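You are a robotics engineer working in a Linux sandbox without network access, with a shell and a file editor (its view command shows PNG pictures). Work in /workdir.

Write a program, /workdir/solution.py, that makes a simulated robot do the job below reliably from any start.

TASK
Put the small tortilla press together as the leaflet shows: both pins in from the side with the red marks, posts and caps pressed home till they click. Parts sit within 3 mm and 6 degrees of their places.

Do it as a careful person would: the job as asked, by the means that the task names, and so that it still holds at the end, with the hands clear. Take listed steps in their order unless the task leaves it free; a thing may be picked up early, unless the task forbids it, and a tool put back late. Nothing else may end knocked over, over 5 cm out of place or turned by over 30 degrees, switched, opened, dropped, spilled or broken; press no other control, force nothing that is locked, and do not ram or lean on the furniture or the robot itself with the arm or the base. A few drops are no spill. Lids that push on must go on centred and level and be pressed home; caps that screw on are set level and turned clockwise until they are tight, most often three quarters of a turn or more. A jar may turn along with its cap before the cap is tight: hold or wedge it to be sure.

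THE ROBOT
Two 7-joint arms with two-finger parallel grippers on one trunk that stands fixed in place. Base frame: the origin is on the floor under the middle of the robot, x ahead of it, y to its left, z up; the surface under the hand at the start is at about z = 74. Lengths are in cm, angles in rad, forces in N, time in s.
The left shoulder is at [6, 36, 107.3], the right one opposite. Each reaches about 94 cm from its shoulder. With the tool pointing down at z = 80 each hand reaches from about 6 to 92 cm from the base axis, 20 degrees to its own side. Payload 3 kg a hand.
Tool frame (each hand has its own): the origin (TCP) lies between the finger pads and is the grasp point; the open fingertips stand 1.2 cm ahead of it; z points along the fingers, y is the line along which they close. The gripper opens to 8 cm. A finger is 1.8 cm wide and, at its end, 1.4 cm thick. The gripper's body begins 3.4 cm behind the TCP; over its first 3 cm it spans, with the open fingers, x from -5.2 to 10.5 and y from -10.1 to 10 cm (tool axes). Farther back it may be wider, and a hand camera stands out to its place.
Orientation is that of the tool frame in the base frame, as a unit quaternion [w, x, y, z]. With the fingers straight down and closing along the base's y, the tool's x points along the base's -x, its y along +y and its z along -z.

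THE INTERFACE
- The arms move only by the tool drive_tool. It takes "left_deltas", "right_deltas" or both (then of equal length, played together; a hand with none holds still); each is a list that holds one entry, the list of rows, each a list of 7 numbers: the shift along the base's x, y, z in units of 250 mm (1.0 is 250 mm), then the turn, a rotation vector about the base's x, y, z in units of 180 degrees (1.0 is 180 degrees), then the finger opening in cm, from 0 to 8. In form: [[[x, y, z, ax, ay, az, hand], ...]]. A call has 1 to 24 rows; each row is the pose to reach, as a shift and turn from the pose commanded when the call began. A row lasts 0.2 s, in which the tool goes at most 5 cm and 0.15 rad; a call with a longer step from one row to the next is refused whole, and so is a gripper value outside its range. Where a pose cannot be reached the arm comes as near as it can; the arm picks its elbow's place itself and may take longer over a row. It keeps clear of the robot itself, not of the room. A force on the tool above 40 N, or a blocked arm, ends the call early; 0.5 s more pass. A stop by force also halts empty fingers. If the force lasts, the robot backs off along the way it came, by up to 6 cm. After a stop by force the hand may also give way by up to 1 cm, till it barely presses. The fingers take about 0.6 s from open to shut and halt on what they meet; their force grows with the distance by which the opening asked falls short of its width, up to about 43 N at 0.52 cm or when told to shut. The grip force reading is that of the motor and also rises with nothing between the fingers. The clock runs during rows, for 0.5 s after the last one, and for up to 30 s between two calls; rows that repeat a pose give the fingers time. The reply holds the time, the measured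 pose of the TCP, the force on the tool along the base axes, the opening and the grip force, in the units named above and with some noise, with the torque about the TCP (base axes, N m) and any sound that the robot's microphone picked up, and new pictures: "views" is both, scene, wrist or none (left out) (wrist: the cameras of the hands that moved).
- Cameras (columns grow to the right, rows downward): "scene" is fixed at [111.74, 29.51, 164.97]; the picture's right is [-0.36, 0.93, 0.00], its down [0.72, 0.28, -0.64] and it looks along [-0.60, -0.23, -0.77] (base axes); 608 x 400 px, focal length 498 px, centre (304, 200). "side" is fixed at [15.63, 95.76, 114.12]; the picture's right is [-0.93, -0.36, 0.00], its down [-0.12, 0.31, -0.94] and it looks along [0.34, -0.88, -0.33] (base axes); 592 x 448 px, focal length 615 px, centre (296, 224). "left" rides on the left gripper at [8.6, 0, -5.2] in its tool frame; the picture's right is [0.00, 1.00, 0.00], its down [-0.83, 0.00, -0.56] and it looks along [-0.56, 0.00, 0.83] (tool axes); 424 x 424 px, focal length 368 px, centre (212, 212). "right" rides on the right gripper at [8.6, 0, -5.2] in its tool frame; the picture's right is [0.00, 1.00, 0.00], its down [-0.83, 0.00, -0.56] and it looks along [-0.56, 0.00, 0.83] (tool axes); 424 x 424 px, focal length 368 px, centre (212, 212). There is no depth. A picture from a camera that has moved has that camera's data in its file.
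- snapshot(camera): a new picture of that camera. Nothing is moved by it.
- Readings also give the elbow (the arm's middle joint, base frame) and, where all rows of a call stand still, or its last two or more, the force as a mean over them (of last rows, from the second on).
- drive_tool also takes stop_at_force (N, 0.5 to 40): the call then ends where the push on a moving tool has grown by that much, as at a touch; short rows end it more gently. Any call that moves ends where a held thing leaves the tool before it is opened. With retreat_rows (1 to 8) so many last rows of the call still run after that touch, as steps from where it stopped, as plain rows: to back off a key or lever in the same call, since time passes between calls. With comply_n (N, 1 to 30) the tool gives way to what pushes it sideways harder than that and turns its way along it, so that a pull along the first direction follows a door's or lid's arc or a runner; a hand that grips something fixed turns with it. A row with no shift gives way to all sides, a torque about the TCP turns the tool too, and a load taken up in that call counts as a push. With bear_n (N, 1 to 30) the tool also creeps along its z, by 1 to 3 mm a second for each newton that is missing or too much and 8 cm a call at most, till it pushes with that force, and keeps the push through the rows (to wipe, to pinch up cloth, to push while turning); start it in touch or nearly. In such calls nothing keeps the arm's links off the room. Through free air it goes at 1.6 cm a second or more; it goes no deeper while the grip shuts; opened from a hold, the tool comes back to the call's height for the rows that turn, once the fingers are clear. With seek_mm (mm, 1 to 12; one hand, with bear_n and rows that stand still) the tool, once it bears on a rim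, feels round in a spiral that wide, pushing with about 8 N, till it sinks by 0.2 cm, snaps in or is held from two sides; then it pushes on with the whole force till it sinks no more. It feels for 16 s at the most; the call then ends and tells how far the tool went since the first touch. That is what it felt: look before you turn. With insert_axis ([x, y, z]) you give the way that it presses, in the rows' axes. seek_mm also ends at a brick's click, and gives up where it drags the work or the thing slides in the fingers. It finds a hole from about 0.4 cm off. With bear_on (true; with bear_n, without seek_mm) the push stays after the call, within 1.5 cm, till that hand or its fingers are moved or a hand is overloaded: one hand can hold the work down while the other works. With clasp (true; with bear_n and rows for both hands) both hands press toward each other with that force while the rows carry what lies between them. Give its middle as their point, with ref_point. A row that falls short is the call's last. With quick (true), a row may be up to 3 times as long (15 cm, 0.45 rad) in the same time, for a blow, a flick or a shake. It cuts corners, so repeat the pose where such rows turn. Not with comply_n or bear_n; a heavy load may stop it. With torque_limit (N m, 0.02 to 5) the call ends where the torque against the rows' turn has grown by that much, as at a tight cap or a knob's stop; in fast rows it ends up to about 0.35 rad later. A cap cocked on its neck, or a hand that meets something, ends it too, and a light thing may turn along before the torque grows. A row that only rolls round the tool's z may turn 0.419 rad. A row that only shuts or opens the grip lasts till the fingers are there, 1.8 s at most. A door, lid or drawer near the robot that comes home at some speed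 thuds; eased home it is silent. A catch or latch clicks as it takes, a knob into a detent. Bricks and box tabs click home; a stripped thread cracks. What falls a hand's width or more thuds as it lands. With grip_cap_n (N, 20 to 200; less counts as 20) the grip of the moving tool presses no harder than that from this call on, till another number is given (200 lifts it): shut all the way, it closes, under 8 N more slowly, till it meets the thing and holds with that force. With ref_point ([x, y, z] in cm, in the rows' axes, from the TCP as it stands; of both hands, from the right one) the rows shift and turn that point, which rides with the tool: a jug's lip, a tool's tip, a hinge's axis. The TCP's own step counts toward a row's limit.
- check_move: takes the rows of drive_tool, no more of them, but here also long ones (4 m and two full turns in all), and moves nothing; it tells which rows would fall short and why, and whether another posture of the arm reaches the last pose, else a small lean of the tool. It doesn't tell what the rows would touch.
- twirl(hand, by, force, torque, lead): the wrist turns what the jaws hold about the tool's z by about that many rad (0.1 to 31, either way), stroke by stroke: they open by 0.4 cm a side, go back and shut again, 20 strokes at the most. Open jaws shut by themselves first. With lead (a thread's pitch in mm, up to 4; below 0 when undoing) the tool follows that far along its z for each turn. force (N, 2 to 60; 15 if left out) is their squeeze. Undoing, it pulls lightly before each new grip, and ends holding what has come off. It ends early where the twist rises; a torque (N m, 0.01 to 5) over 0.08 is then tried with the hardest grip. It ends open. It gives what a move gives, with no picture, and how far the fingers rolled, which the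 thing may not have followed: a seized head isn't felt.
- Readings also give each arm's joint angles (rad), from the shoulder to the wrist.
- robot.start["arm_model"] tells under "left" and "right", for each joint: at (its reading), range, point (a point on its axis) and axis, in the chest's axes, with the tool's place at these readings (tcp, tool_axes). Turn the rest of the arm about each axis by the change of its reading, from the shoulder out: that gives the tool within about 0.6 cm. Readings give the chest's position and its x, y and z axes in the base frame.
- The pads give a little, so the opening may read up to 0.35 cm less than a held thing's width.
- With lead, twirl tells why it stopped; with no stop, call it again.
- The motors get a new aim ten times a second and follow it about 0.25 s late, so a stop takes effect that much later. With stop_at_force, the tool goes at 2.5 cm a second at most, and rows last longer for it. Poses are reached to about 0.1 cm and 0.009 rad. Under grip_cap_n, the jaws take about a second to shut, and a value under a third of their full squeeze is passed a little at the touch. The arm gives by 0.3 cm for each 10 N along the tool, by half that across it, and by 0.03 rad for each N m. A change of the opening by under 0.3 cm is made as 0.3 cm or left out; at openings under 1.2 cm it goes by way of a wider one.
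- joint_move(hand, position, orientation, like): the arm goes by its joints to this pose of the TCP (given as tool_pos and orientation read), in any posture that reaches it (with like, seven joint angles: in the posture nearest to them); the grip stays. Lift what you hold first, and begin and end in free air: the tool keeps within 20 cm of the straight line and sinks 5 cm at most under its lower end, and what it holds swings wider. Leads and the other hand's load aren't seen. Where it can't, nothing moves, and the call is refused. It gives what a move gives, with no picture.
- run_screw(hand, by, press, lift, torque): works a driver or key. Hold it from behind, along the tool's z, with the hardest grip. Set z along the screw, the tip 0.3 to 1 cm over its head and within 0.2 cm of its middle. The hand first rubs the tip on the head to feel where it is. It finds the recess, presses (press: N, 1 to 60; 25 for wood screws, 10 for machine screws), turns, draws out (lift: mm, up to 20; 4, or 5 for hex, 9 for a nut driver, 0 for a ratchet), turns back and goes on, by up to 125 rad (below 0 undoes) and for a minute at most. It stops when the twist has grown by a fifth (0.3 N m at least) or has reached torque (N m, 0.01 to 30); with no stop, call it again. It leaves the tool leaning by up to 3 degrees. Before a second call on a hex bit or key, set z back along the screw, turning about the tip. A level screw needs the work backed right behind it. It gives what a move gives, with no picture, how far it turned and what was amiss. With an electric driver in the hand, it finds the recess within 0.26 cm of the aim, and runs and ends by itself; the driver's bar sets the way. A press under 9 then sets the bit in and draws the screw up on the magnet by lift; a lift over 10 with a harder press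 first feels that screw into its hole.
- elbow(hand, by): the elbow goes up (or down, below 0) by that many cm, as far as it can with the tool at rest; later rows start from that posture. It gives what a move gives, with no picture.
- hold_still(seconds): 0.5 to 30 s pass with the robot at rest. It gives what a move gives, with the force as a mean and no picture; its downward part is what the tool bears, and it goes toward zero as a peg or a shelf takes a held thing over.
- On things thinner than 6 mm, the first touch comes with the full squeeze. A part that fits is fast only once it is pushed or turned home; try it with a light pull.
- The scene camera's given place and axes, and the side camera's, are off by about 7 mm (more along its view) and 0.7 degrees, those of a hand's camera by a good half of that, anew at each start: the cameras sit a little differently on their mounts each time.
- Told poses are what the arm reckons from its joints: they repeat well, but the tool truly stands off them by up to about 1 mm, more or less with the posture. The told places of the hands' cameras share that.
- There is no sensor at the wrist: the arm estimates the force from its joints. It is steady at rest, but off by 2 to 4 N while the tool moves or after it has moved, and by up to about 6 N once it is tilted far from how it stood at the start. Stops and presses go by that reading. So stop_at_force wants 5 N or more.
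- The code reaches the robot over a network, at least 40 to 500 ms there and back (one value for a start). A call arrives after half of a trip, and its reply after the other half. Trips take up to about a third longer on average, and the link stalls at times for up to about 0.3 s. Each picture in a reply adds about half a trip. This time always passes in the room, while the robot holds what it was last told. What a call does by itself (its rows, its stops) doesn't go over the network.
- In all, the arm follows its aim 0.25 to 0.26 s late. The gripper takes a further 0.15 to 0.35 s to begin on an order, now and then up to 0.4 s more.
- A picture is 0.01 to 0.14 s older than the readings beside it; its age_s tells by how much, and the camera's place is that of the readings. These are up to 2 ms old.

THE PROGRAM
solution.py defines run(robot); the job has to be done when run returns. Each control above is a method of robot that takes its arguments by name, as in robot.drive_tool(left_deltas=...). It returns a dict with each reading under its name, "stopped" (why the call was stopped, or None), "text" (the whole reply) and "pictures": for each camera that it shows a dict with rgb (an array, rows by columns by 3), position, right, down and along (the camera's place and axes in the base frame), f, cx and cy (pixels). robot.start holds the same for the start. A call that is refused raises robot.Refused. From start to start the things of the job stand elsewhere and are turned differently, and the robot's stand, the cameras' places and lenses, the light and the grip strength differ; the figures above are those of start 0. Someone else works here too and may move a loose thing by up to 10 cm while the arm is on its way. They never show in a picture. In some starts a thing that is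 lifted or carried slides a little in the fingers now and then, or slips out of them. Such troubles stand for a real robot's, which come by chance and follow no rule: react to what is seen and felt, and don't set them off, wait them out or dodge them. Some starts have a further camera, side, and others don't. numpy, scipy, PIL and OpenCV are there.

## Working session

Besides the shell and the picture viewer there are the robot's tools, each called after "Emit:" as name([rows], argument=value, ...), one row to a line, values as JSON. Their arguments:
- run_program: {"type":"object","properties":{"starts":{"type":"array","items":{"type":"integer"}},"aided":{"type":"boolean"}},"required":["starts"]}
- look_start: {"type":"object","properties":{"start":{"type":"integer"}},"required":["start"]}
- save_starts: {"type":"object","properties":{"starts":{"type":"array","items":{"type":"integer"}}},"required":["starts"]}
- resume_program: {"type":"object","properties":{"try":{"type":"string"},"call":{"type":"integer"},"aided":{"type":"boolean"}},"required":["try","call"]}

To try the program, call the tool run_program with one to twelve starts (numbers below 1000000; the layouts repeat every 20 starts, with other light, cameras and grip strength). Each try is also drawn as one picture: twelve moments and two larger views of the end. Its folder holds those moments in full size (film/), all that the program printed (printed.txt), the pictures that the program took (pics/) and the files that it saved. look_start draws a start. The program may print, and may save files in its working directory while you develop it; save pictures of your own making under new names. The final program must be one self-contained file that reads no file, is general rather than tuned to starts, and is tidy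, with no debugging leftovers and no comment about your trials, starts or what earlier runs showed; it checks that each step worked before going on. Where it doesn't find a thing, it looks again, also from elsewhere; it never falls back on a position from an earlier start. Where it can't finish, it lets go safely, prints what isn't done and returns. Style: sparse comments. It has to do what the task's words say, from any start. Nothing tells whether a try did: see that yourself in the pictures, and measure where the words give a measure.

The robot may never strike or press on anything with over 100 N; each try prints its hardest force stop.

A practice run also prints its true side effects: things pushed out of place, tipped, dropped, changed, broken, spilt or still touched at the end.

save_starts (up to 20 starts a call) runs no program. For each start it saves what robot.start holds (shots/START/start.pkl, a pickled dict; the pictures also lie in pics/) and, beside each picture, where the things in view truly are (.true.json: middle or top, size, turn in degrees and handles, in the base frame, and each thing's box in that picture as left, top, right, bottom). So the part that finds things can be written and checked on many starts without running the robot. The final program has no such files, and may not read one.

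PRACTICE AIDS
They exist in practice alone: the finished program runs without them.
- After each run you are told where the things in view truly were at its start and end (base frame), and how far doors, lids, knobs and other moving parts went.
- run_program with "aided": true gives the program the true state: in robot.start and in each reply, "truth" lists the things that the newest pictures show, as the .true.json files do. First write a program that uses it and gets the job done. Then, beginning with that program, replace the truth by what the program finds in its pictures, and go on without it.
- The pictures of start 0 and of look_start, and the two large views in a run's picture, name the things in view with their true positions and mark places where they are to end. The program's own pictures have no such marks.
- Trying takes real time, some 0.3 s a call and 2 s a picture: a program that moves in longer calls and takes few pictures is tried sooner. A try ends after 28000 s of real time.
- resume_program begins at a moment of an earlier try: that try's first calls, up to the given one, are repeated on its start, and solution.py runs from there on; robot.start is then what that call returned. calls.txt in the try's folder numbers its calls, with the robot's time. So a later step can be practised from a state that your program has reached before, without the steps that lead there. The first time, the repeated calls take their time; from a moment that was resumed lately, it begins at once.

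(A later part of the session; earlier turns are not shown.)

```bash
cd /workdir && cat src/c_motion.py src/d_parts.py
```

```text
# ---------------------------------------------------------------- arms

DOWN = turn('y', 180)
UP = np.array([0.0, 0.0, 1.0])
ARM = [(0, 0, 0), (0, 0, -20.7)]


class Trouble(Exception):
    """A step didn't go as it should."""


def lean_and_yaw(T):
    """Splits a tool's attitude into its lean from straight down and its turn about the vertical."""
    axis = np.array([T[1, 2], -T[0, 2], 0])
    lean = axis / (norm(axis) + 1e-12) * np.arctan2(norm(axis), -T[2, 2])
    return lean, heading(-Rotation.from_rotvec(-lean).apply(T[:3, 0]))


def tilt(T):
    return np.degrees(np.arccos(np.clip(-T[2, 2], -1, 1)))


def aimed(point, yaw, lean, distance):
    """The tool pose whose camera looks at the point from this far."""
    T = turn('z', yaw) @ turn('y', -lean) @ DOWN
    camera = T @ CAMERA
    return moved(T, point - camera[:3, 2] * distance - camera[:3, 3])


class Hand:
    def __init__(self, robot, side, log):
        self.robot, self.side, self.log = robot, side, log
        self.sign = 1 if side == 'left' else -1
        self.shoulder = np.array(robot.start['chest position']) + robot.start['arm_model'][side]['point'][0]
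        picture = robot.start['pictures'][side]
        self.focal, self.centre = picture['f'], np.array([picture['cx'], picture['cy']]) - 0.5
        self.mount, self.asked, self.other, self.lookouts = CAMERA, min(self.opening, 8.0), None, []
        self.rest = shift(40, 56 * self.sign, 103) @ DOWN

    def read(self, name):
        return np.array(self.log[-1][f'{self.side}_{name}'], float)

    @property
    def pose(self):
        T = shift(*self.read('tool_pos'))
        T[:3, :3] = Rotation.from_quat(np.roll(self.read('orientation'), -1)).as_matrix()
        return T

    @property
    def opening(self):
        return float(self.read('grip_width'))

    @property
    def empty(self):
        return self.opening < 0.25

    @property
    def wound(self):
        """Whether the shoulder's first and third joints have turned far against each other."""
        joints = self.read('joint angles')
        return abs(joints[0] - joints[2]) > 1.6

    def unwind(self):
        self.log.append(self.robot.joint_move(
            hand=self.side, position=self.read('tool_pos').tolist(), orientation=self.read('orientation').tolist(),
            like=self.robot.start[self.side + '_joint angles']))
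        note('unwind', None, None, self.side, self.read('joint angles'))  #D

    def wrist(self, T):
        return place(T, ARM[1]) - self.shoulder

    def yaw_in_range(self, T, joint7=-45.0):
        """The yaw, counted in the full turn that lies nearest to this angle of the last joint."""
        middle = heading(self.wrist(T)) + self.sign * joint7
        return middle + wrap(lean_and_yaw(T)[1] - middle)

    def strain(self, T):
        """0 for an easy pose, 1 at about the arm's limits."""
        roll = abs(self.yaw_in_range(T) - heading(self.wrist(T)) + 45 * self.sign)
        reach = norm(self.wrist(T))
        return max(0, (roll - 110) / 52, (reach - 68) / 11, (38 - reach) / 9, (tilt(T) - 25) / 40)

    def path(self, goals, step, swing=0.135):
        """Poses from here through the goals, turning the way that the wrist can."""
        T = self.pose
        yaw = self.yaw_in_range(T, np.degrees(self.read('joint angles')[6]))
        state, poses = np.r_[T[:3, 3], lean_and_yaw(T)[0], np.radians(yaw)], []
        for goal in goals:
            change = np.r_[goal[:3, 3], lean_and_yaw(goal)[0], np.radians(self.yaw_in_range(goal))] - state
            n = int(np.ceil(max(norm(change[:3]) / step, (norm(change[3:6]) + abs(change[6])) / swing) - 1e-6))
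            for k in range(1, n + 1):
                s = state + change * k / n
                poses.append(twist(s[:6]) @ turn('z', np.degrees(s[6])) @ DOWN)
            state = state + change
        return poses or [T]

    def rows(self, poses, start):
        rows, last = [], np.zeros(3)
        for T in poses:
            by = rotvec(T @ inv(start)) / np.pi
            last = min((by, by - 2 * by / (norm(by) + 1e-12)), key=lambda v: norm(v - last))
            rows.append([*(T[:3, 3] - start[:3, 3]) / 25, *last, self.asked])
        return {self.side + '_deltas': [np.round(rows, 6).tolist()]}

    def drive(self, poses, **options):
        """Plays the poses as rows; tells whether they ran to their end."""
        start = self.pose
        for k in range(0, len(poses), 22):
            now = poses[k:k + 22]
            self.log.append(self.robot.drive_tool(**self.rows(now, start), **options))
            note('CALL', self, self.log[-1], now[-1])  #D
            if self.log[-1]['stopped'] or gap(self.pose, now[-1]) > 1.5:
                return False
            start = now[-1]
        return True

    def check(self, goals):
        """Whether the arm can follow the whole way, and whether it may get to its end."""
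        poses = self.path(goals, 15, 0.6)
        poses = poses if len(poses) <= 24 else self.path(goals, 100, 1.2)[:24]
        try:
            text = self.robot.check_move(**self.rows(poses, self.pose))['text']
            note('CHECK', self, text)  #D
            return 'fall short' not in text, 'no clear posture' not in text
        except self.robot.Refused:
            return False, True

    def move(self, *goals, step=4.0):
        """Drives through the goals; tells whether the hand got there."""
        ended = self.drive(self.path(goals, step))
        return ended and gap(self.pose, goals[-1]) < 0.6 and angle(self.pose, goals[-1]) < 3

    def line(self, by, step):
        n, start = int(norm(by) / step) + 1, self.pose
        return [shift(*np.multiply(by, k / n)) @ start for k in range(1, n + 1)]

    def slide(self, by, step=1.0):
        return self.drive(self.line(by, step))

    def feel(self, by, step=0.15, force=6, nudges=1):
        """A straight move that ends at a touch, or at so many of them; tells whether it did."""
        way = by / (norm(by) + 1e-9)
        end = self.pose[:3, 3] @ way + norm(by)
        lines = (self.line((end - self.pose[:3, 3] @ way) * way, step) for _ in range(nudges))
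        return not any(self.drive(poses, stop_at_force=force) for poses in lines)

    def grip(self, opening):
        self.asked = float(opening)
        self.drive([self.pose] * 3)


# ---------------------------------------------------------------- parts

ACROSS = turn('z', 90)


class Thing:
    """Something on the table. Its pose counts from its carrier: a hand, the base, or nothing."""
    # The attitudes in which it is expected, may lie after a fall, or may lean on something.
    rests, fallen, leans = [shift()], [], []
    # Poses that look the same but for the holes, and those holes.
    twins, bores = [], []
    # How far its pose is in doubt on the table and in the fingers, and the score of a sure sighting.
    slack, wobble, sure = spread(2, 2, 0.08, 0.05, 0.05, 10), spread(0.4, 0.12, 0.4, 0.4, 4, 0.4), 0.5
    middle, key, distance = (0, 0, 0), (0, 0, 0), 24
    # A site is where the tool may hold it: a frame, the width there, how far the TCP stays back, a cost.
    sites, rolls, sides = [], [shift()], ('left', 'right')
    pitches, gapes = (0, 15, -15, 30, -30), (1.8, 1.1, 0.6)
    # Spare sites only serve to lay it down anew, in one of its lays or at a tip from which it topples into that.
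    spare_sites, lays, tips = [], [shift()], (0,)

    def __init__(self, name, shape):
        self.name, self.shape = name, shape
        self.carrier, self.local, self.lost, self.doubted, self.brought = None, None, True, [], 0

    @property
    def known(self):
        return not self.lost and getattr(self.carrier, 'known', True)

    @property
    def pose(self):
        return self.local if self.carrier is None else self.carrier.pose @ self.local

    @property
    def centre(self):
        return place(self.pose, self.middle)

    @property
    def figure(self):
        return self.shape

    @property
    def radius(self):
        return norm(np.ptp(np.reshape(self.shape.bounds, (-1, 3)), axis=0)) / 2

    @property
    def rounds(self):
        """Its attitudes for a search: on the board, leaning, and on the table or the press."""
        lying = [self.grounded(T) for T in self.rests[:1] + self.fallen]
        return [self.rests + lying[1:], [self.grounded(T) for T in self.leans],
                [shift(z=z) @ T for z in (-BOARD_HEIGHT, 2.8, 4.75) for T in lying]]

    def body(self, pose=None):
        return solid(self.shape.bounds, self.pose if pose is None else pose)

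    def rides_on(self, thing):
        return isinstance(thing, Base) and self.carrier is thing

    def put(self, pose, carrier=None):
        self.carrier, self.local, self.lost = carrier, pose if carrier is None else inv(carrier.pose) @ pose, False

    def lose(self):
        self.carrier, self.local, self.lost = None, self.pose, True

    def tidy(self, pose):
        """Of the poses that are the same for this thing, the one to work with."""
        return pose

    def grounded(self, attitude):
        return shift(z=-lowest(self.body(attitude))) @ attitude

    def goals(self, mounted):
        """Where the hand may let go, in the base's frame: a cost, the pose, and the pose to come from."""
        return []

    def grips(self, spare=False):
        """Ways to take it: a cost, its roll into line with the pads, the tool's pose on it, the width."""
        ways = itertools.product(self.sites + self.spare_sites * spare, (0, 180), self.pitches, self.rolls)
        for (site, width, back, cost), flip, pitch, roll in ways:
            grip = site @ turn('z', flip) @ turn('y', pitch) @ DOWN @ shift(z=-back)
            yield cost + abs(pitch) / 60 + norm(rotvec(roll)) * 1.5, roll, grip, width

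    def releases(self, grip, width):
        """Ways to lay it on level ground from this grip: a cost, its pose as it is let go, and as it then lies."""
        options = []
        for lay, tip in itertools.product(self.lays, self.tips):
            release = self.grounded(turn('y', tip) @ lay)
            drop = max(0, 0.1 - lowest(hand_body(release @ grip, width + 1)))
            if tilt(release @ grip) < 55 and drop < 3:
                cost = drop + tilt(release @ grip) / 90 + abs(tip) / 60
                options.append((cost, shift(z=drop) @ release, self.grounded(lay)))
        return cheapest(options)


class Leaflet(Thing):
    rests = [shift(z=0.1 - BOARD_HEIGHT) @ turn('y', LEAFLET_TILT)]


class Base(Thing):
    middle = key = (0, -0.8, 2.7)
    sites = [(shift(x, 9, 3.2) @ ACROSS, 2.0, 0, 0) for x in (-4, 4)]
    sites += [(shift(x, SOCKET_Y, 7), 2.92, 0, 1) for x in (-SOCKET_X, SOCKET_X)]
    pitches, sure, rounds = (0,), 0.45, None

    def __init__(self, parts):
        super().__init__('base', BASE)
        self.parts = parts

    @property
    def mounted(self):
        return [part for part in self.parts if part.carrier is self]

    @property
    def figure(self):
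        return Assembly([(BASE, shift()), *((part.shape, part.local) for part in self.mounted)])


class Post(Thing):
    middle, distance, sure = (0, 0, 5), 20, 0.6
    slack = spread(2, 2, 0.1, 0.5, 0.5, 10)
    fallen = [turn('y', 90), turn('x', 90)]
    leans = [turn(axis, degrees) for axis in 'xy' for degrees in (25, 50, 72, 108)]
    twins, bores = [shift(z=POST_HEIGHT) @ turn('x', 180)], [(x, 0, POST_HOLE) for x in (-0.85, 0.85)]
    sites = [(shift(z=6.7), 2.92, 0, 0), (shift(z=6.7), 2.92, 0.8, 0.4),
             (shift(z=7.3) @ ACROSS, 1.7, 0, 0.5), (shift(z=7.3) @ ACROSS, 1.7, 0.5, 0.7)]
    spare_sites = [(shift(z=z) @ spin @ turn('y', pitch), width, 0.6, 0)
                   for z, pitch in ((4, 90), (4, -90), (1.2, 180)) for spin, width in ((shift(), 2.92), (ACROSS, 1.7))]
    pitches = (0, 15, -15, 30, -30, 45, -45, 52, -52, 60, -60)
    lays = [shift()] + [turn(axis, degrees) for axis in 'xy' for degrees in (90, -90)]

    def goals(self, mounted):
        for x, flip in itertools.product((-SOCKET_X, SOCKET_X), (0, 180)):
            goal = shift(x, SOCKET_Y, SOCKET_FLOOR) @ turn('z', flip)
            if all(gap(goal, part.local) > 1 for part in mounted):
                yield 0, goal, shift(z=SOCKET_TOP - SOCKET_FLOOR + 1) @ goal


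class Lid(Thing):
    middle, key, seat, rise = (0, 1.5, 2), (0, 9.1, 1), shift(0, -0.1, 2.8), 2.9
    slack = spread(2, 2, 0.15, 0.5, 0.5, 10)
    leans = [turn(axis, degrees) for axis in 'xy' for degrees in (7, -7, 15, -15, 25, -25)]
    sites = [(shift(0, 0.57 + y, 3.3) @ ACROSS, 3.0, 0, abs(y) / 4) for y in (0, -2, 2)]

    def goals(self, mounted):
        yield 0, self.seat, shift(z=self.rise) @ self.seat


class Lever(Thing):
    middle, seat, rise, distance = (0, 11.8, 0), shift(0, *PIVOT), 3.4, 28
    rests = [shift(z=1.4) @ turn('y', roll) for roll in (0, -20, 20)]
    leans = [turn('x', degrees) for degrees in (7, -7, 14, -14, 22, -22)]
    twins, bores = [turn('y', 90)], [(-1.1, 0, 0), (1.1, 0, 0)]
    slack = spread(2, 2, 0.4, 4, 4, 10)
    sites = [(shift(0, 11.3 + y, 0) @ ACROSS, 2.2, back, abs(y) / 5 + back - 0.45)
             for y in (0, -3, 3, -6, 6) for back in (0.45, 0.8, 1.15)]
    spare_sites = [(shift(0, 20.5, 0) @ turn('y', roll) @ ACROSS, 2.0, 0.6, 0) for roll in (0, 70, -70, 110, -110)]
    spare_sites += [(shift(0, 11.3, 0) @ turn('y', roll) @ ACROSS, 2.2, 0.45, 0) for roll in (90, -90)]
    rolls = [turn('y', roll) for roll in (0, -10, 10, -20, 20, -30, 30)]
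    lays, tips = [shift(), turn('y', 180)], (0, 35, -35)

    def tidy(self, pose):
        return pose if pose[2, 2] > 0 else pose @ turn('y', 180)

    def goals(self, mounted):
        yield 0, self.seat, shift(z=self.rise) @ self.seat


class Round(Thing):
    rolls = [turn('x', roll) for roll in (0, -15, 15, -30, 30)]
    lays, distance = [turn('x', roll) for roll in range(0, 360, 30)], 18

    def __init__(self, name, shape, axis, face):
        super().__init__(name, shape)
        self.axis, self.face = axis, face

    def tidy(self, pose):
        return pose @ turn('x', -np.degrees(np.arctan2(pose[2, 1], pose[2, 2])))


class Pin(Round):
    rests, fallen = [shift(z=0.95)], [turn('y', 3.5)]
    leans = [turn('y', degrees) for degrees in (12, -6, 22, -15, -28)]
    slack, sure, sides = spread(2, 2, 0.12, 1.5, 1.5, 10), 0.4, ('right',)
    sites = [(shift(-0.55), 1.72, 0.5, 0), (shift(0), 1.72, 0.5, 0.4), (shift(-0.55), 1.72, 0.9, 0.6)]
    spare_sites = [(shift(x), 0.68, back, back + x / 5) for x in (2, 3.3, 4.6, 6) for back in (0.7, 0.95)]

    def __init__(self, name, shape, axis, face, through):
        super().__init__(name, shape, axis, face)
        self.length, self.through = shape.rods[1][2], through
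        self.middle, self.key = (self.length / 2 - 1, 0, 0), (self.length, 0, 0)
        self.seat = shift(face + 0.8, *axis) @ turn('z', 180)

    def goals(self, mounted):
        for short, roll in itertools.product((0.15, 1, 2, 2.7, 3.4, 4.2), (0, -15, 15)):
            seat = self.seat @ turn('x', roll)
            yield short / 10 + abs(roll) / 30, seat @ shift(-short), seat @ shift(-self.length - 0.4)


class Cap(Round):
    key, distance, sure = (0.73, 0, 0), 16, 0.5
    rests, fallen = [shift(z=1.05)], [turn('y', 90)]
    twins, bores = [shift(-0.1) @ turn('z', 180)], [key]
    slack, wobble = spread(2, 2, 0.2, 1.5, 1.5, 15), spread(0.4, 0.12, 0.4, 0.4, 1.5, 0.4)
    sites = [(shift(x), 1.7, 1.03, abs(x + 0.3)) for x in (-0.3, 0.1, -0.7)]
    spare_sites = [(turn('x', spin) @ turn('y', side * pitch), 1.7, back, back - 0.7) for spin in (0, 60, 120)
                   for pitch in (50, 72, 90, 108) for side in (1, -1) for back in (0.7, 1.5)]
    spare_sites += [(shift(y=y) @ ACROSS, 1.6, back, abs(y) + back - 0.5) for y in (0, -0.5, 0.5) for back in (0.5, 1.5)]
    pitches, gapes, tips, sides = (0,), (0.8,), (0, 28, -28), ('left',)

    def __init__(self, name, shape, pin):
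        super().__init__(name, shape, pin.axis, pin.face)
        self.pin, self.seat = pin, shift(pin.face + 0.8 - pin.length + 0.25, *pin.axis)

    def goals(self, mounted):
        for roll in (0, -15, 15, -30, -34, -38):
            seat = self.seat @ turn('x', roll)
            yield abs(roll) / 60, seat @ shift(-0.15), shift(-2.3, 0, 1) @ seat
```

```bash
cd /workdir && cat src/e_bench.py src/f_plans.py
```

```text
# ---------------------------------------------------------------- looking and moving among the things

class Bench:
    """What is known of the table, and the moves and looks that keep clear of the things on it."""

    def __init__(self, robot):
        self.robot, self.log, self.level = robot, [robot.start], 74 + BOARD_HEIGHT
        self.left, self.right = self.hands = [Hand(robot, side, self.log) for side in ('left', 'right')]
        self.left.other, self.right.other = self.right, self.left
        self.board, self.leaflet = Thing('board', BOARD), Leaflet('leaflet', LEAFLET)
        self.lid, self.lever = Lid('lid', LID), Lever('lever', LEVER)
        self.posts = [Post('first post', POST), Post('second post', POST)]
        self.pins = [Pin('long pin', LONG_PIN, HINGE, 5.0, self.lid), Pin('short pin', SHORT_PIN, PIVOT, 2.97, self.lever)]
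        self.caps = [Cap(pin.name + "'s cap", CAP, pin) for pin in self.pins]
        self.parts = [*self.posts, self.lid, self.pins[0], self.caps[0], self.lever, self.pins[1], self.caps[1]]
        self.base = Base(self.parts)
        self.things, self.surveyed = [self.leaflet, self.base, *self.parts], False
        self.cradles, self.clutter = [], np.zeros((0, 3))

    def held(self, hand):
        return next((part for part in self.parts if part.carrier is hand), None)

    def nearest_hand(self, point):
        free = [hand for hand in self.hands if not self.held(hand)]
        return min(free, key=lambda hand: abs(norm(hand.shoulder - point) - 50))

    def obstacles(self, hand, ignore=(), other=True):
        solids = [solid([((0, -150, -10), (200, 150, 0))], shift(z=self.level))]
        solids += [solid([((-9, -9, -35), (9, 9, 12))], shift(*h.shoulder)) for h in self.hands]
        solids += [t.body() for t in self.things
                   if t.known and t not in ignore and t.carrier is not hand and (other or t.carrier is not hand.other)]
        if other:
            solids.append(hand_body(hand.other.pose, hand.other.opening))
        return np.concatenate(solids)

    def room(self, hand, T, obstacles):
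        """The clearance of the hand and its load at this pose."""
        load, body = self.held(hand), hand_body(T, hand.opening)
        return clearance(np.concatenate([body, load.body(T @ load.local)]) if load else body, obstacles)

    def routes(self, hand, goal):
        """The routes to the goal that keep clear, lowest first; they may be tight only straight over their ends."""
        start, obstacles = hand.pose, self.obstacles(hand)
        ends = [(T, self.room(hand, T, obstacles) - 0.1) for T in (start, goal)]
        limit = max(1.0, hand.strain(start) + 0.05, hand.strain(goal) + 0.05)
        routes, backs = {(): (0, [goal])}, (0, -4, -8, 4) if self.held(hand) else (0, 8, -8, 16)
        for back, height in itertools.product(backs, (7, 9, 11, 13, 15, 18, 22, 30, 38)):
            a, b = raised(start, self.level + height), raised(goal, self.level + height)
            routes.setdefault((back, a[2, 3], b[2, 3]), (height + abs(back), [a, shift(-back) @ a, shift(-back) @ b, b, goal]))
        for _, route in cheapest(routes.values()):
            for T in hand.path(route, 1.5, 0.08):
                need = min(1.5, *(room + 0.3 * norm((T - end)[:2, 3]) + 0.03 * angle(T, end) for end, room in ends))
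                if hand.strain(T) > limit or self.room(hand, T, obstacles) < need:
                    break
            else:
                yield route

    def travel(self, hand, goal, opening=None, tries=5):
        """Takes the hand to the goal by a clear route; tells whether there is one. Fingers shut early and open late."""
        opening = hand.asked if opening is None or self.held(hand) else opening
        for route in itertools.islice(self.routes(hand, goal), tries):
            reachable, ends_well = hand.check(route)
            if reachable:
                hand.asked = min(hand.asked, opening)
                arrived = hand.move(*route, step=2.0 if self.held(hand) else 4.5)
                self.check_hold(hand)
                if self.log[-1]['stopped']:
                    raise Trouble(f'the {hand.side} hand was stopped on its way')
                if arrived and opening > hand.asked:
                    hand.grip(opening)
                return arrived
            if not ends_well:
                break
        return False

    def go(self, hand, goal, opening=None):
        if not self.travel(hand, goal, opening, 30):
            raise Trouble(f'the {hand.side} hand has no clear way')

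    def park(self, hand):
        """Takes the hand to its rest, if need be back by way of the places that it has looked from."""
        while gap(hand.pose, hand.rest) > 3 and not self.travel(hand, hand.rest, tries=30):
            if not hand.lookouts:
                raise Trouble(f'the {hand.side} hand has no clear way back')
            T = hand.lookouts.pop()
            if self.room(hand, T, self.obstacles(hand)) > 1.5:
                self.travel(hand, T)
        hand.lookouts.clear()
        if hand.wound:
            with contextlib.suppress(self.robot.Refused):
                hand.unwind()

    def check_hold(self, hand):
        part = self.held(hand)
        if part and hand.empty:
            part.lose()
            raise Trouble(f'the {part.name} slipped out of the {hand.side} hand')

    def look(self, hand):
        hand.drive([hand.pose], views='wrist')
        note('LOOK', hand, None)  #D
        hand.lookouts.append(hand.pose)
        self.check_hold(hand)
        return View(hand, self.log[-1], self.things)

    def overview(self, nudge=0.0):
        views = []
        for hand, ys in ((self.left, (46, 21)), (self.right, (-3, -28))):
            for y in ys:
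                if self.travel(hand, shift(45 + nudge, y + nudge, 118 - abs(nudge)) @ turn('y', 20) @ DOWN, 8.0):
                    views.append(self.look(hand))
            self.park(hand)
        return views

    def study(self, hand, subjects, point, distance, leans=(-25, -5, 12, 28), count=2):
        """Pictures from the places that tell best where the subjects are at this point."""
        obstacles, options = self.obstacles(hand), []
        for yaw, lean, extra in itertools.product(range(-180, 180, 30), leans, (0, 7, 15)):
            T = aimed(point, yaw, lean, distance + extra)
            crossed = (hand.sign * (place(T, ARM) - place(hand.other.pose, ARM))[:, 1] < -2).any()
            if not crossed and hand.strain(T) < 0.8 and self.room(hand, T, obstacles) > 2:
                eye = Eye(hand, T, self.things)
                options.append((T, 0.05 * np.array([eye.information(thing, point) for thing in subjects])))
        known, views = np.diag(1 / spread(0.3, 0.3, 0.3, 2, 2, 2) ** 2), []

        def doubt(option):
            errors = np.sqrt(np.trace(inv(known + option[1])[:, :3, :3], axis1=1, axis2=2))
            return errors.sum() * (1 + angle(hand.pose, option[0]) / 900 + 0.2 * hand.strain(option[0]))

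        for _ in range(count + 14):
            if options and len(views) < count:
                options.sort(key=doubt)
                T, information = options.pop(0)
                if self.travel(hand, T):
                    views.append(self.look(hand))
                    known = known + information
                    options = [o for o in options if angle(o[0], T) > 35]
        note('study', subjects[0], None, len(views), len(options), *np.sqrt(np.diag(inv(known)[0])[:3]) if views else ())  #D
        if not views:
            raise Trouble(f'the {hand.side} hand gets no view of the {subjects[0].name}')
        return views

    def judge(self, thing, pose, views, reaches, slack=None):
        """Fits the thing from this pose; returns how well edges and colours agree, and the pose."""
        slack, figure = thing.slack if slack is None else slack, thing.figure
        pose, edges = fit(figure, pose, views, slack, reaches, thing, pivot=shift(*place(pose, thing.middle)))
        pose = thing.tidy(pose)
        distant = min(gap(view.camera, pose @ shift(*thing.middle)) for view in views) > thing.distance + 9
        colours = colour_match(figure.spots, pose, views, thing, 0.1)
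        if thing not in self.parts:
            colours *= colour_match(figure.beside, pose, views, thing, 0.4)
        elif distant and pose[2, 3] < self.level + 2:
            colours *= colour_match(figure.beside, pose, views, thing, 0.4, self.over_board)
        return edges * colours, pose

    def face(self, thing, views):
        """Of the poses that look alike, takes the one whose holes show."""
        def evidence(pose):
            marks = [view.contrast(pose, np.array(bore, float), thing) for view in views for bore in thing.bores]
            return sum(min(mark, 0.5) - 0.2 for mark in marks if mark is not None)

        poses = [thing.pose, *(thing.tidy(thing.pose @ twin) for twin in thing.twins)]
        note('face', thing, None, *map(evidence, poses)) if thing.twins else None  #D
        thing.put(max(poses, key=evidence), thing.carrier)

    def refit(self, thing, views, slack=None):
        """Updates a thing's pose; tells whether it is there, in the last view too."""
        score, pose = best(self.judge(thing, thing.pose, views, reaches, slack) for reaches in (FINE, WIDE))
        last = fit(thing.figure, pose, views[-1:], spread(0.05, 0.05, 0.05, 0.3, 0.3, 0.3), FINE, thing)[1]
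        note('refit', thing, pose, score, last)  #D
        if score < 0.6 * thing.sure or last < 0.5 * thing.sure:
            return False
        thing.put(pose, thing.carrier)
        return True

    def plausible(self, thing, pose, views):
        """Near 1 for a pose that is in view, rests on something, cuts into nothing and wasn't ruled out before."""
        spots = place(pose, np.vstack([points for _, points in thing.figure.spots]))
        seen = np.any([view.sees(spots, thing) for view in views], 0).mean()
        doubts = sum(norm(place(pose, thing.middle) - spot) < 1.5 for spot in thing.doubted)
        if thing in self.parts:
            table, board = ((-200, -200, -20), (200, 200, -BOARD_HEIGHT)), ((*-BOARD_HALF, -20), (*BOARD_HALF, 0))
            ground = [solid([table, board], self.floor)]
            others = [t.body() for t in self.things if t.known and t is not thing]
            doubts += 2 * (clearance(solid(thing.shape.cores, pose), np.concatenate(others)) < -0.4)
            doubts += 2 * (abs(clearance(thing.body(pose), np.concatenate(ground + others))) > 0.8)
        return min(1, seen / 0.6) * 0.6 ** doubts

    def find(self, thing, views, low, high, rounds=None, guesses=(), cell=0.2, yaws=(0, 360), least=0.15):
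        """Searches the views between these corners, in rounds of ever rarer attitudes; tells whether it is found."""
        plan, found = Plan(views, low, high, thing, cell), []

        def weigh(guess, prior, check=True):
            score, pose = best(self.judge(thing, guess, views, reaches) for reaches in (NARROW, WIDE))
            score *= prior * (0.6 + 0.6 * evenness(thing.figure, pose, views, thing))
            return score * (self.plausible(thing, pose, views) if check else 1), pose, prior, check

        def area(rest):
            return thing not in self.parts or self.over_board(plan.points, 0) ^ (lowest(thing.body(rest)) < -0.6)

        found += [weigh(guess, 1, False) for guess in guesses]
        for k, rests in enumerate(rounds or [thing.rests]):
            guesses = [T for rest in rests for T in plan.search(thing.figure, rest, self.level, area(rest), yaws)]
            found += [weigh(guess, 0.85 ** k) for guess in guesses]
            _, pose, *terms = best(found)
            found += [weigh(shift(*step) @ pose, *terms) for step in 0.2 * np.vstack([np.eye(3), -np.eye(3)])]
            score, pose = best(found)[:2]
            if score > thing.sure:
                break
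        note('find', thing, pose, score, max([f[0] for f in found if gap(f[1], pose) > 1 or angle(f[1], pose) > 20] + [0]), len(found))  #D
        if score > least:
            thing.put(pose)
        return score > least

    @property
    def floor(self):
        """The frame of the board's top."""
        return moved(self.board.pose, [*self.board.centre[:2], self.level])

    def over_board(self, points, margin=1.5):
        return (abs(place(inv(self.floor), points)[..., :2]) < BOARD_HALF - margin).all(-1)

    def on_board(self, margin):
        corners = place(self.board.pose, BOARD.fixed[:, :3])
        return corners.min(0) - margin, corners.max(0) + margin

    def search(self, thing):
        """Looks for a thing round its last place, then all over the table."""
        if thing.local is not None:
            goals = thing.goals(self.base.mounted) if self.base.known else ()
            guesses = [thing.pose, *(self.base.pose @ goal for _, goal, _ in itertools.islice(goals, 4))]
            near, reach = np.r_[thing.centre[:2], self.level], 13 + thing.radius
            hand = self.nearest_hand(near)
            self.park(hand.other)
            thing.put(shift(z=self.level - lowest(thing.body())) @ thing.pose)
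            try:
                views = self.study(hand, [thing], near, 22 + reach, (-28, -15))
            finally:
                thing.lose()
            if self.find(thing, views, near - reach, near + reach, thing.rounds, guesses, least=0.75 * thing.sure):
                return
        for nudge in (0, 6):
            if self.find(thing, self.overview(nudge), *self.on_board(14), thing.rounds, least=0.5 * thing.sure):
                return
        raise Trouble(f'the {thing.name} is nowhere to be seen')

    def find_setting(self, views):
        """Finds the board, and the leaflet behind it."""
        rough = {'cell': 0.5, 'yaws': (-20, 20), 'least': 0.05}
        return (self.find(self.board, views, (15, -60), (105, 80), **rough)
                and self.find(self.leaflet, views, self.board.centre + [12, -60, 0], (115, 80), **rough))

    def survey(self):
        """Finds the board, the leaflet and the base, calibrates both cameras on the base, then finds the parts."""
        for nudge in (0, 6, -5):
            views = self.overview(nudge)
            if self.find_setting(views) and self.find(self.base, views, *self.on_board(8), least=0.1):
                break
        else:
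            raise Trouble('the board, the leaflet or the base is nowhere to be seen')
        self.level = np.mean([self.calibrate(hand) for hand in self.hands])
        self.find_setting(views)
        for part in (self.lid, self.lever, *self.posts, *self.pins, *self.caps):
            self.find(part, views, *self.on_board(9))
        if all(cap.known for cap in self.caps):
            self.caps[1].local, self.caps[0].local = sorted((cap.local for cap in self.caps), key=lambda T: T[0, 3])
        self.cradles = [part.body() for part in (self.lever, *self.pins, *self.caps) if part.known]
        self.surveyed = True

    def calibrate(self, hand):
        self.park(hand.other)
        for attempt in range(3):
            views = []
            for yaw, lean, opening in ((0, -25, 6), (-45, -5, 4), (-90, 0, 4), (45, -5, 2)):
                if self.travel(hand, aimed(self.base.centre, yaw * hand.sign, lean, 28 + attempt), opening):
                    views.append(self.look(hand))
            pose, score = calibrate(hand, views, self.base) if len(views) > 2 else (None, 0)
            note('calibrate', self.base, pose, score, len(views), *(inv(CAMERA) @ hand.mount)[:3, 3])  #D
            if score > 0.5:
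                self.base.put(pose)
                return pose[2, 3]
            hand.mount = CAMERA
            self.search(self.base)
        raise Trouble(f'the {hand.side} camera could not be calibrated')

    def neighbours(self, thing):
        """The loose parts that lie close by the thing, the nearest first."""
        loose = [part for part in self.parts if part.known and part.carrier is None and part is not thing]
        return [part for room, part in cheapest((clearance(p.body(), thing.body()), p) for p in loose) if room < 4]

    def spot_clutter(self, thing, views):
        """Notes the points round the thing where every view shows one of the board's low wooden rests."""
        steps = np.linspace(-1, 1, 100) * (thing.radius + 4)
        points = np.vstack([grid(steps, steps, z) for z in (0.4, 0.75)]) + [*thing.centre[:2], self.level]
        seen = np.array([view.sees(points) for view in views])
        wood = np.array([view.colour('wood', points) > 0.6 for view in views])
        self.clutter = points[self.over_board(points) & seen.any(0) & (wood | ~seen).all(0)]

    def examine(self, hand, thing):
        """A close look at a loose thing; where it isn't at its place, it is searched for."""
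        self.park(hand.other)
        views, near, reach = self.study(hand, [thing], thing.centre, thing.distance), thing.centre, 4 + thing.radius
        if self.find(thing, views, near - reach, near + reach, thing.rounds, [thing.pose], least=0.65 * thing.sure):
            self.face(thing, views)
            for other in self.neighbours(thing):
                self.refit(other, views)
            self.spot_clutter(thing, views)
            return views if norm(thing.centre - near) < 2.5 else None
        thing.doubted.append(near)
        self.search(thing)
        return None

    def see_base(self, views):
        """Keeps the base's pose up to date; it takes clear signs to shift it far."""
        base, pivot = self.base, shift(*self.base.centre)
        near = fit(base.figure, base.pose, views, spread(0.02, 0.02, 0.01, 0.01, 0.01, 0.1), FINE, base, pivot=pivot)
        far = fit(base.figure, base.pose, views, base.slack, WIDE, base, pivot=pivot)
        pose, score = far if far[1] > near[1] + 0.05 else near
        note('see', base, pose, near[1], far[1], gap(near[0], far[0]))  #D
        if score < 0.35:
            base.lose()
            raise Trouble('the base is not seen at its place')
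        base.put(pose)


# ---------------------------------------------------------------- choosing grips and places

APPROACH = 3.5
Pickup = collections.namedtuple('Pickup', 'cost hand roll grip width gape')


def leeway(hand, poses, obstacles, opening):
    """The least clearance of the empty hand at these poses; far below 0 where the arm can't take them."""
    if max(map(hand.strain, poses)) >= 1:
        return -9.0
    return min(clearance(hand_body(T, opening), obstacles) for T in poses)


def pusher(side, x, axis, lean=0):
    """The pose, in the base's frame, of shut fingers that touch a pin's end or a cap at x, from that side."""
    edge = shift(x, axis[0], axis[1] - (0.15 if lean else 0.4)) @ turn('z', 90 + 90 * side)
    return edge @ turn('y', -lean) @ DOWN @ shift(0.9, 0, -1.2)


def slides(start, end):
    """Ways over level ground from one pose to another, with the turn last, first or halfway."""
    least = wrap(heading(end[:3, 0]) - heading(start[:3, 0]))
    turns = [least, least - np.copysign(360, least)] if abs(least) > 120 else [least]
    spots = np.linspace(start[:3, 3], end[:3, 3], 7)
    for k, by in itertools.product((6, 0, 3), turns):
        turned = [moved(turn('z', yaw) @ start, spots[k]) for yaw in np.linspace(0, by, int(abs(by) / 10) + 2)]
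        yield [moved(start, spot) for spot in spots[:k]] + turned + [moved(end, spot) for spot in spots[k + 1:]]


class Planner(Bench):
    def __init__(self, robot):
        super().__init__(robot)
        # After failures, chance varies the choice of grip.
        self.chance, self.whim = np.random.default_rng(0), 0.0

    def deliveries(self, hand, part, grip, width):
        """Ways to bring a part held like this to its place: a cost, the goal, and the pose to come from."""
        options, obstacles = [], self.obstacles(hand, [part], other=False)
        for cost, goal, hover in part.goals(self.base.mounted) if hand.side in part.sides else ():
            poses = [self.base.pose @ T @ grip for T in (goal, hover)]
            room = leeway(hand, poses, obstacles, width)
            if room > -0.1:
                cost += max(map(hand.strain, poses)) ** 2 + 1.5 * max(0, 0.3 - room)
                options.append((cost + gap(self.base.pose @ goal, part.pose) / 50, goal, hover))
        return cheapest(options)

    def cluttered(self, T, width, gape):
        """Whether a wooden rest is in the way of fingers that shut at this pose."""
        x, y, z = place(inv(T), self.clutter).T
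        sweep = (abs(y) > width / 2 + 0.2) & (abs(y) < (width + gape) / 2 + 1.45)
        return (sweep & (abs(x) < 1) & (z < 1.25 + min(self.whim, 0.25))).sum() > 1

    def pickups(self, part, pose, hands, spare=False):
        """Ways to take a part that lies at this pose, about the cheapest first."""
        options, obstacles = [], self.obstacles(hands[0], [part], other=False)
        for hand, (cost, roll, grip, width) in itertools.product(hands, part.grips(spare)):
            T = pose @ roll @ grip
            if not self.held(hand) and tilt(T) < 62 and hand.strain(T) < 1 and abs((pose @ grip)[2, 1]) < 0.6:
                far = max(0, -hand.sign * (T[1, 3] - self.base.centre[1])) / 40
                cost += hand.strain(T) ** 2 + far + tilt(T) / 90 + self.whim * self.chance.random()
                options.append((cost, hand, roll, grip, width))
        for cost, hand, roll, grip, width in cheapest(options):
            way = [pose @ roll @ grip @ shift(z=-back) for back in (0, APPROACH / 2, APPROACH)]
            gapes = (gape for gape in part.gapes if not self.cluttered(way[0], width, gape))
            gape = next((gape for gape in gapes if leeway(hand, way, obstacles, width + gape) > 0.02), None)
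            if gape:
                yield Pickup(cost + (part.gapes[0] - gape) / 3, hand, roll, grip, width, gape)

    def choose_pickup(self, part, hands, pose=None, spare=False):
        """The best way to take the part and then to bring it to its place or, with a spare grip, to lay it down."""
        best, hands = None, [hand for hand in hands if spare or hand.side in part.sides]
        for pickup in self.pickups(part, part.pose if pose is None else pose, hands, spare) if hands else ():
            if best and pickup.cost > best.cost:
                break
            onward = (part.releases(pickup.grip, pickup.width) if spare
                      else self.deliveries(pickup.hand, part, pickup.grip, pickup.width))
            if onward and not (best and best.cost <= pickup.cost + onward[0][0]):
                best = pickup._replace(cost=pickup.cost + onward[0][0])
        return best

    def free_spots(self, hand, part):
        """Free places on the board for the part in the hand: its pose as it is let go, and as it then lies."""
        grip, board = inv(part.local), self.floor
        taken = np.concatenate([self.obstacles(hand, other=False)[1:], *self.cradles])
        handy = place(board, [0, sum(h.sign for h in self.hands if h.side in part.sides) * 14, 0])
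        for _, release, rest in part.releases(grip, hand.opening)[:3]:
            spots, middle = [], place(rest, part.middle) * [1, 1, 0]
            for x, y, yaw in itertools.product(range(-12, 13, 4), range(-36, 37, 4), range(0, 360, 45)):
                spot = board @ shift(x, y) @ turn('z', yaw) @ shift(*-middle)
                corners = place(spot @ rest, np.reshape(part.shape.bounds, (-1, 3)))
                strain = hand.strain(spot @ release @ grip)
                if self.over_board(corners).all() and strain < 0.8:
                    far = norm(place(spot, middle) - handy) / 25
                    spots.append((strain ** 2 + far + (0.3 + self.whim) * self.chance.random(), spot))
            clear = (spot for _, spot in cheapest(spots) if clearance(part.body(spot @ rest), taken) > 3
                     and leeway(hand, [spot @ release @ grip], taken, hand.opening + 1) > 1)
            yield from ((spot @ release, spot @ rest) for spot in itertools.islice(clear, 60))

    def choose_spot(self, hand, part):
        """A free place from which the part can be taken the right way, or else any free place."""
        spots = list(self.free_spots(hand, part))
        if not spots:
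            raise Trouble(f'there is no room to lay the {part.name} down')
        local = part.local
        part.lose()
        spot = next((s for s in spots if self.choose_pickup(part, self.hands, s[1])), spots[0])
        part.put(hand.pose @ local, hand)
        return spot

    def awkwardness(self, base):
        """Below 1 where both hands have the room and the reach to work at the pins, with the base at this pose."""
        poses = [(self.left, shift(-6.6, *HINGE) @ turn('x', -34) @ DOWN @ shift(z=-1), 1.7),
                 (self.left, pusher(-1, -5, PIVOT), 0.1), (self.right, pusher(1, 4.6, PIVOT, 20), 0.1)]
        for pin in self.pins:
            poses += [(self.right, shift(x) @ pin.seat @ DOWN @ shift(z=-0.5), 1.7) for x in (3, pin.length + 1)]
        obstacles = np.concatenate([t.body() for t in (self.leaflet, self.lever) if t.known and t.carrier is None])
        room = min(clearance(hand_body(base @ T, opening), obstacles) for _, T, opening in poses)
        strain = max(hand.strain(base @ T) for hand, T, _ in poses)
        return max(1.08 - room / 4, strain / 0.85, abs(wrap(heading(base[:3, 0]) + 90)) / 25)

    def base_places(self, others):
        """Better places on the board for a base that stands awkwardly, its red side to the right hand."""
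        now, board, places = self.base.pose, self.floor, []
        limit, square = self.awkwardness(now), heading(-board[:3, 1])
        yaws = (square, square - 10, square + 10, heading(now[:3, 0])) if limit > 1 else ()
        for x, y, yaw in itertools.product(np.arange(-7, 7.1, 1.0), np.arange(-12, 12.1, 2.0), yaws):
            T = shift(*place(board, [x, y, 0])[:2], now[2, 3]) @ turn('z', yaw)
            bad = self.awkwardness(T)
            if bad < limit - 0.1 and clearance(self.base.body(T), others) > 1:
                cost = gap(T, now) / 10 + abs(wrap(yaw - square)) / 50 + bad ** 2 + 10 * max(0, bad - 0.88)
                places.append((cost, T))
        return [T for _, T in cheapest(places)[:25]]

    def choose_drag(self, hands):
        """A grip on the base and a way to slide and turn it to a better place, if there is one."""
        now, gape = self.base.pose, 1.1
        others = self.obstacles(self.left, [self.base, *self.base.mounted], other=False)[1:]
        on_top = self.obstacles(self.left, [self.base, *self.posts], other=False)
        for T, hand in itertools.product(self.base_places(others), hands):
            for way in slides(now, T):
                if min(clearance(self.base.body(B), others) for B in way[1:]) < 0.4:
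                    continue
                pickups = [Pickup(cost + max(hand.strain(B @ grip) for B in way), hand, roll, grip, width, gape)
                           for cost, roll, grip, width in self.base.grips()]
                for pickup in cheapest(pickups):
                    if (leeway(hand, [B @ pickup.grip for B in way], others, pickup.width + gape) > 0.02
                            and leeway(hand, [now @ pickup.grip], on_top, pickup.width + gape) > 0.02):
                        return pickup, way
        return None
```

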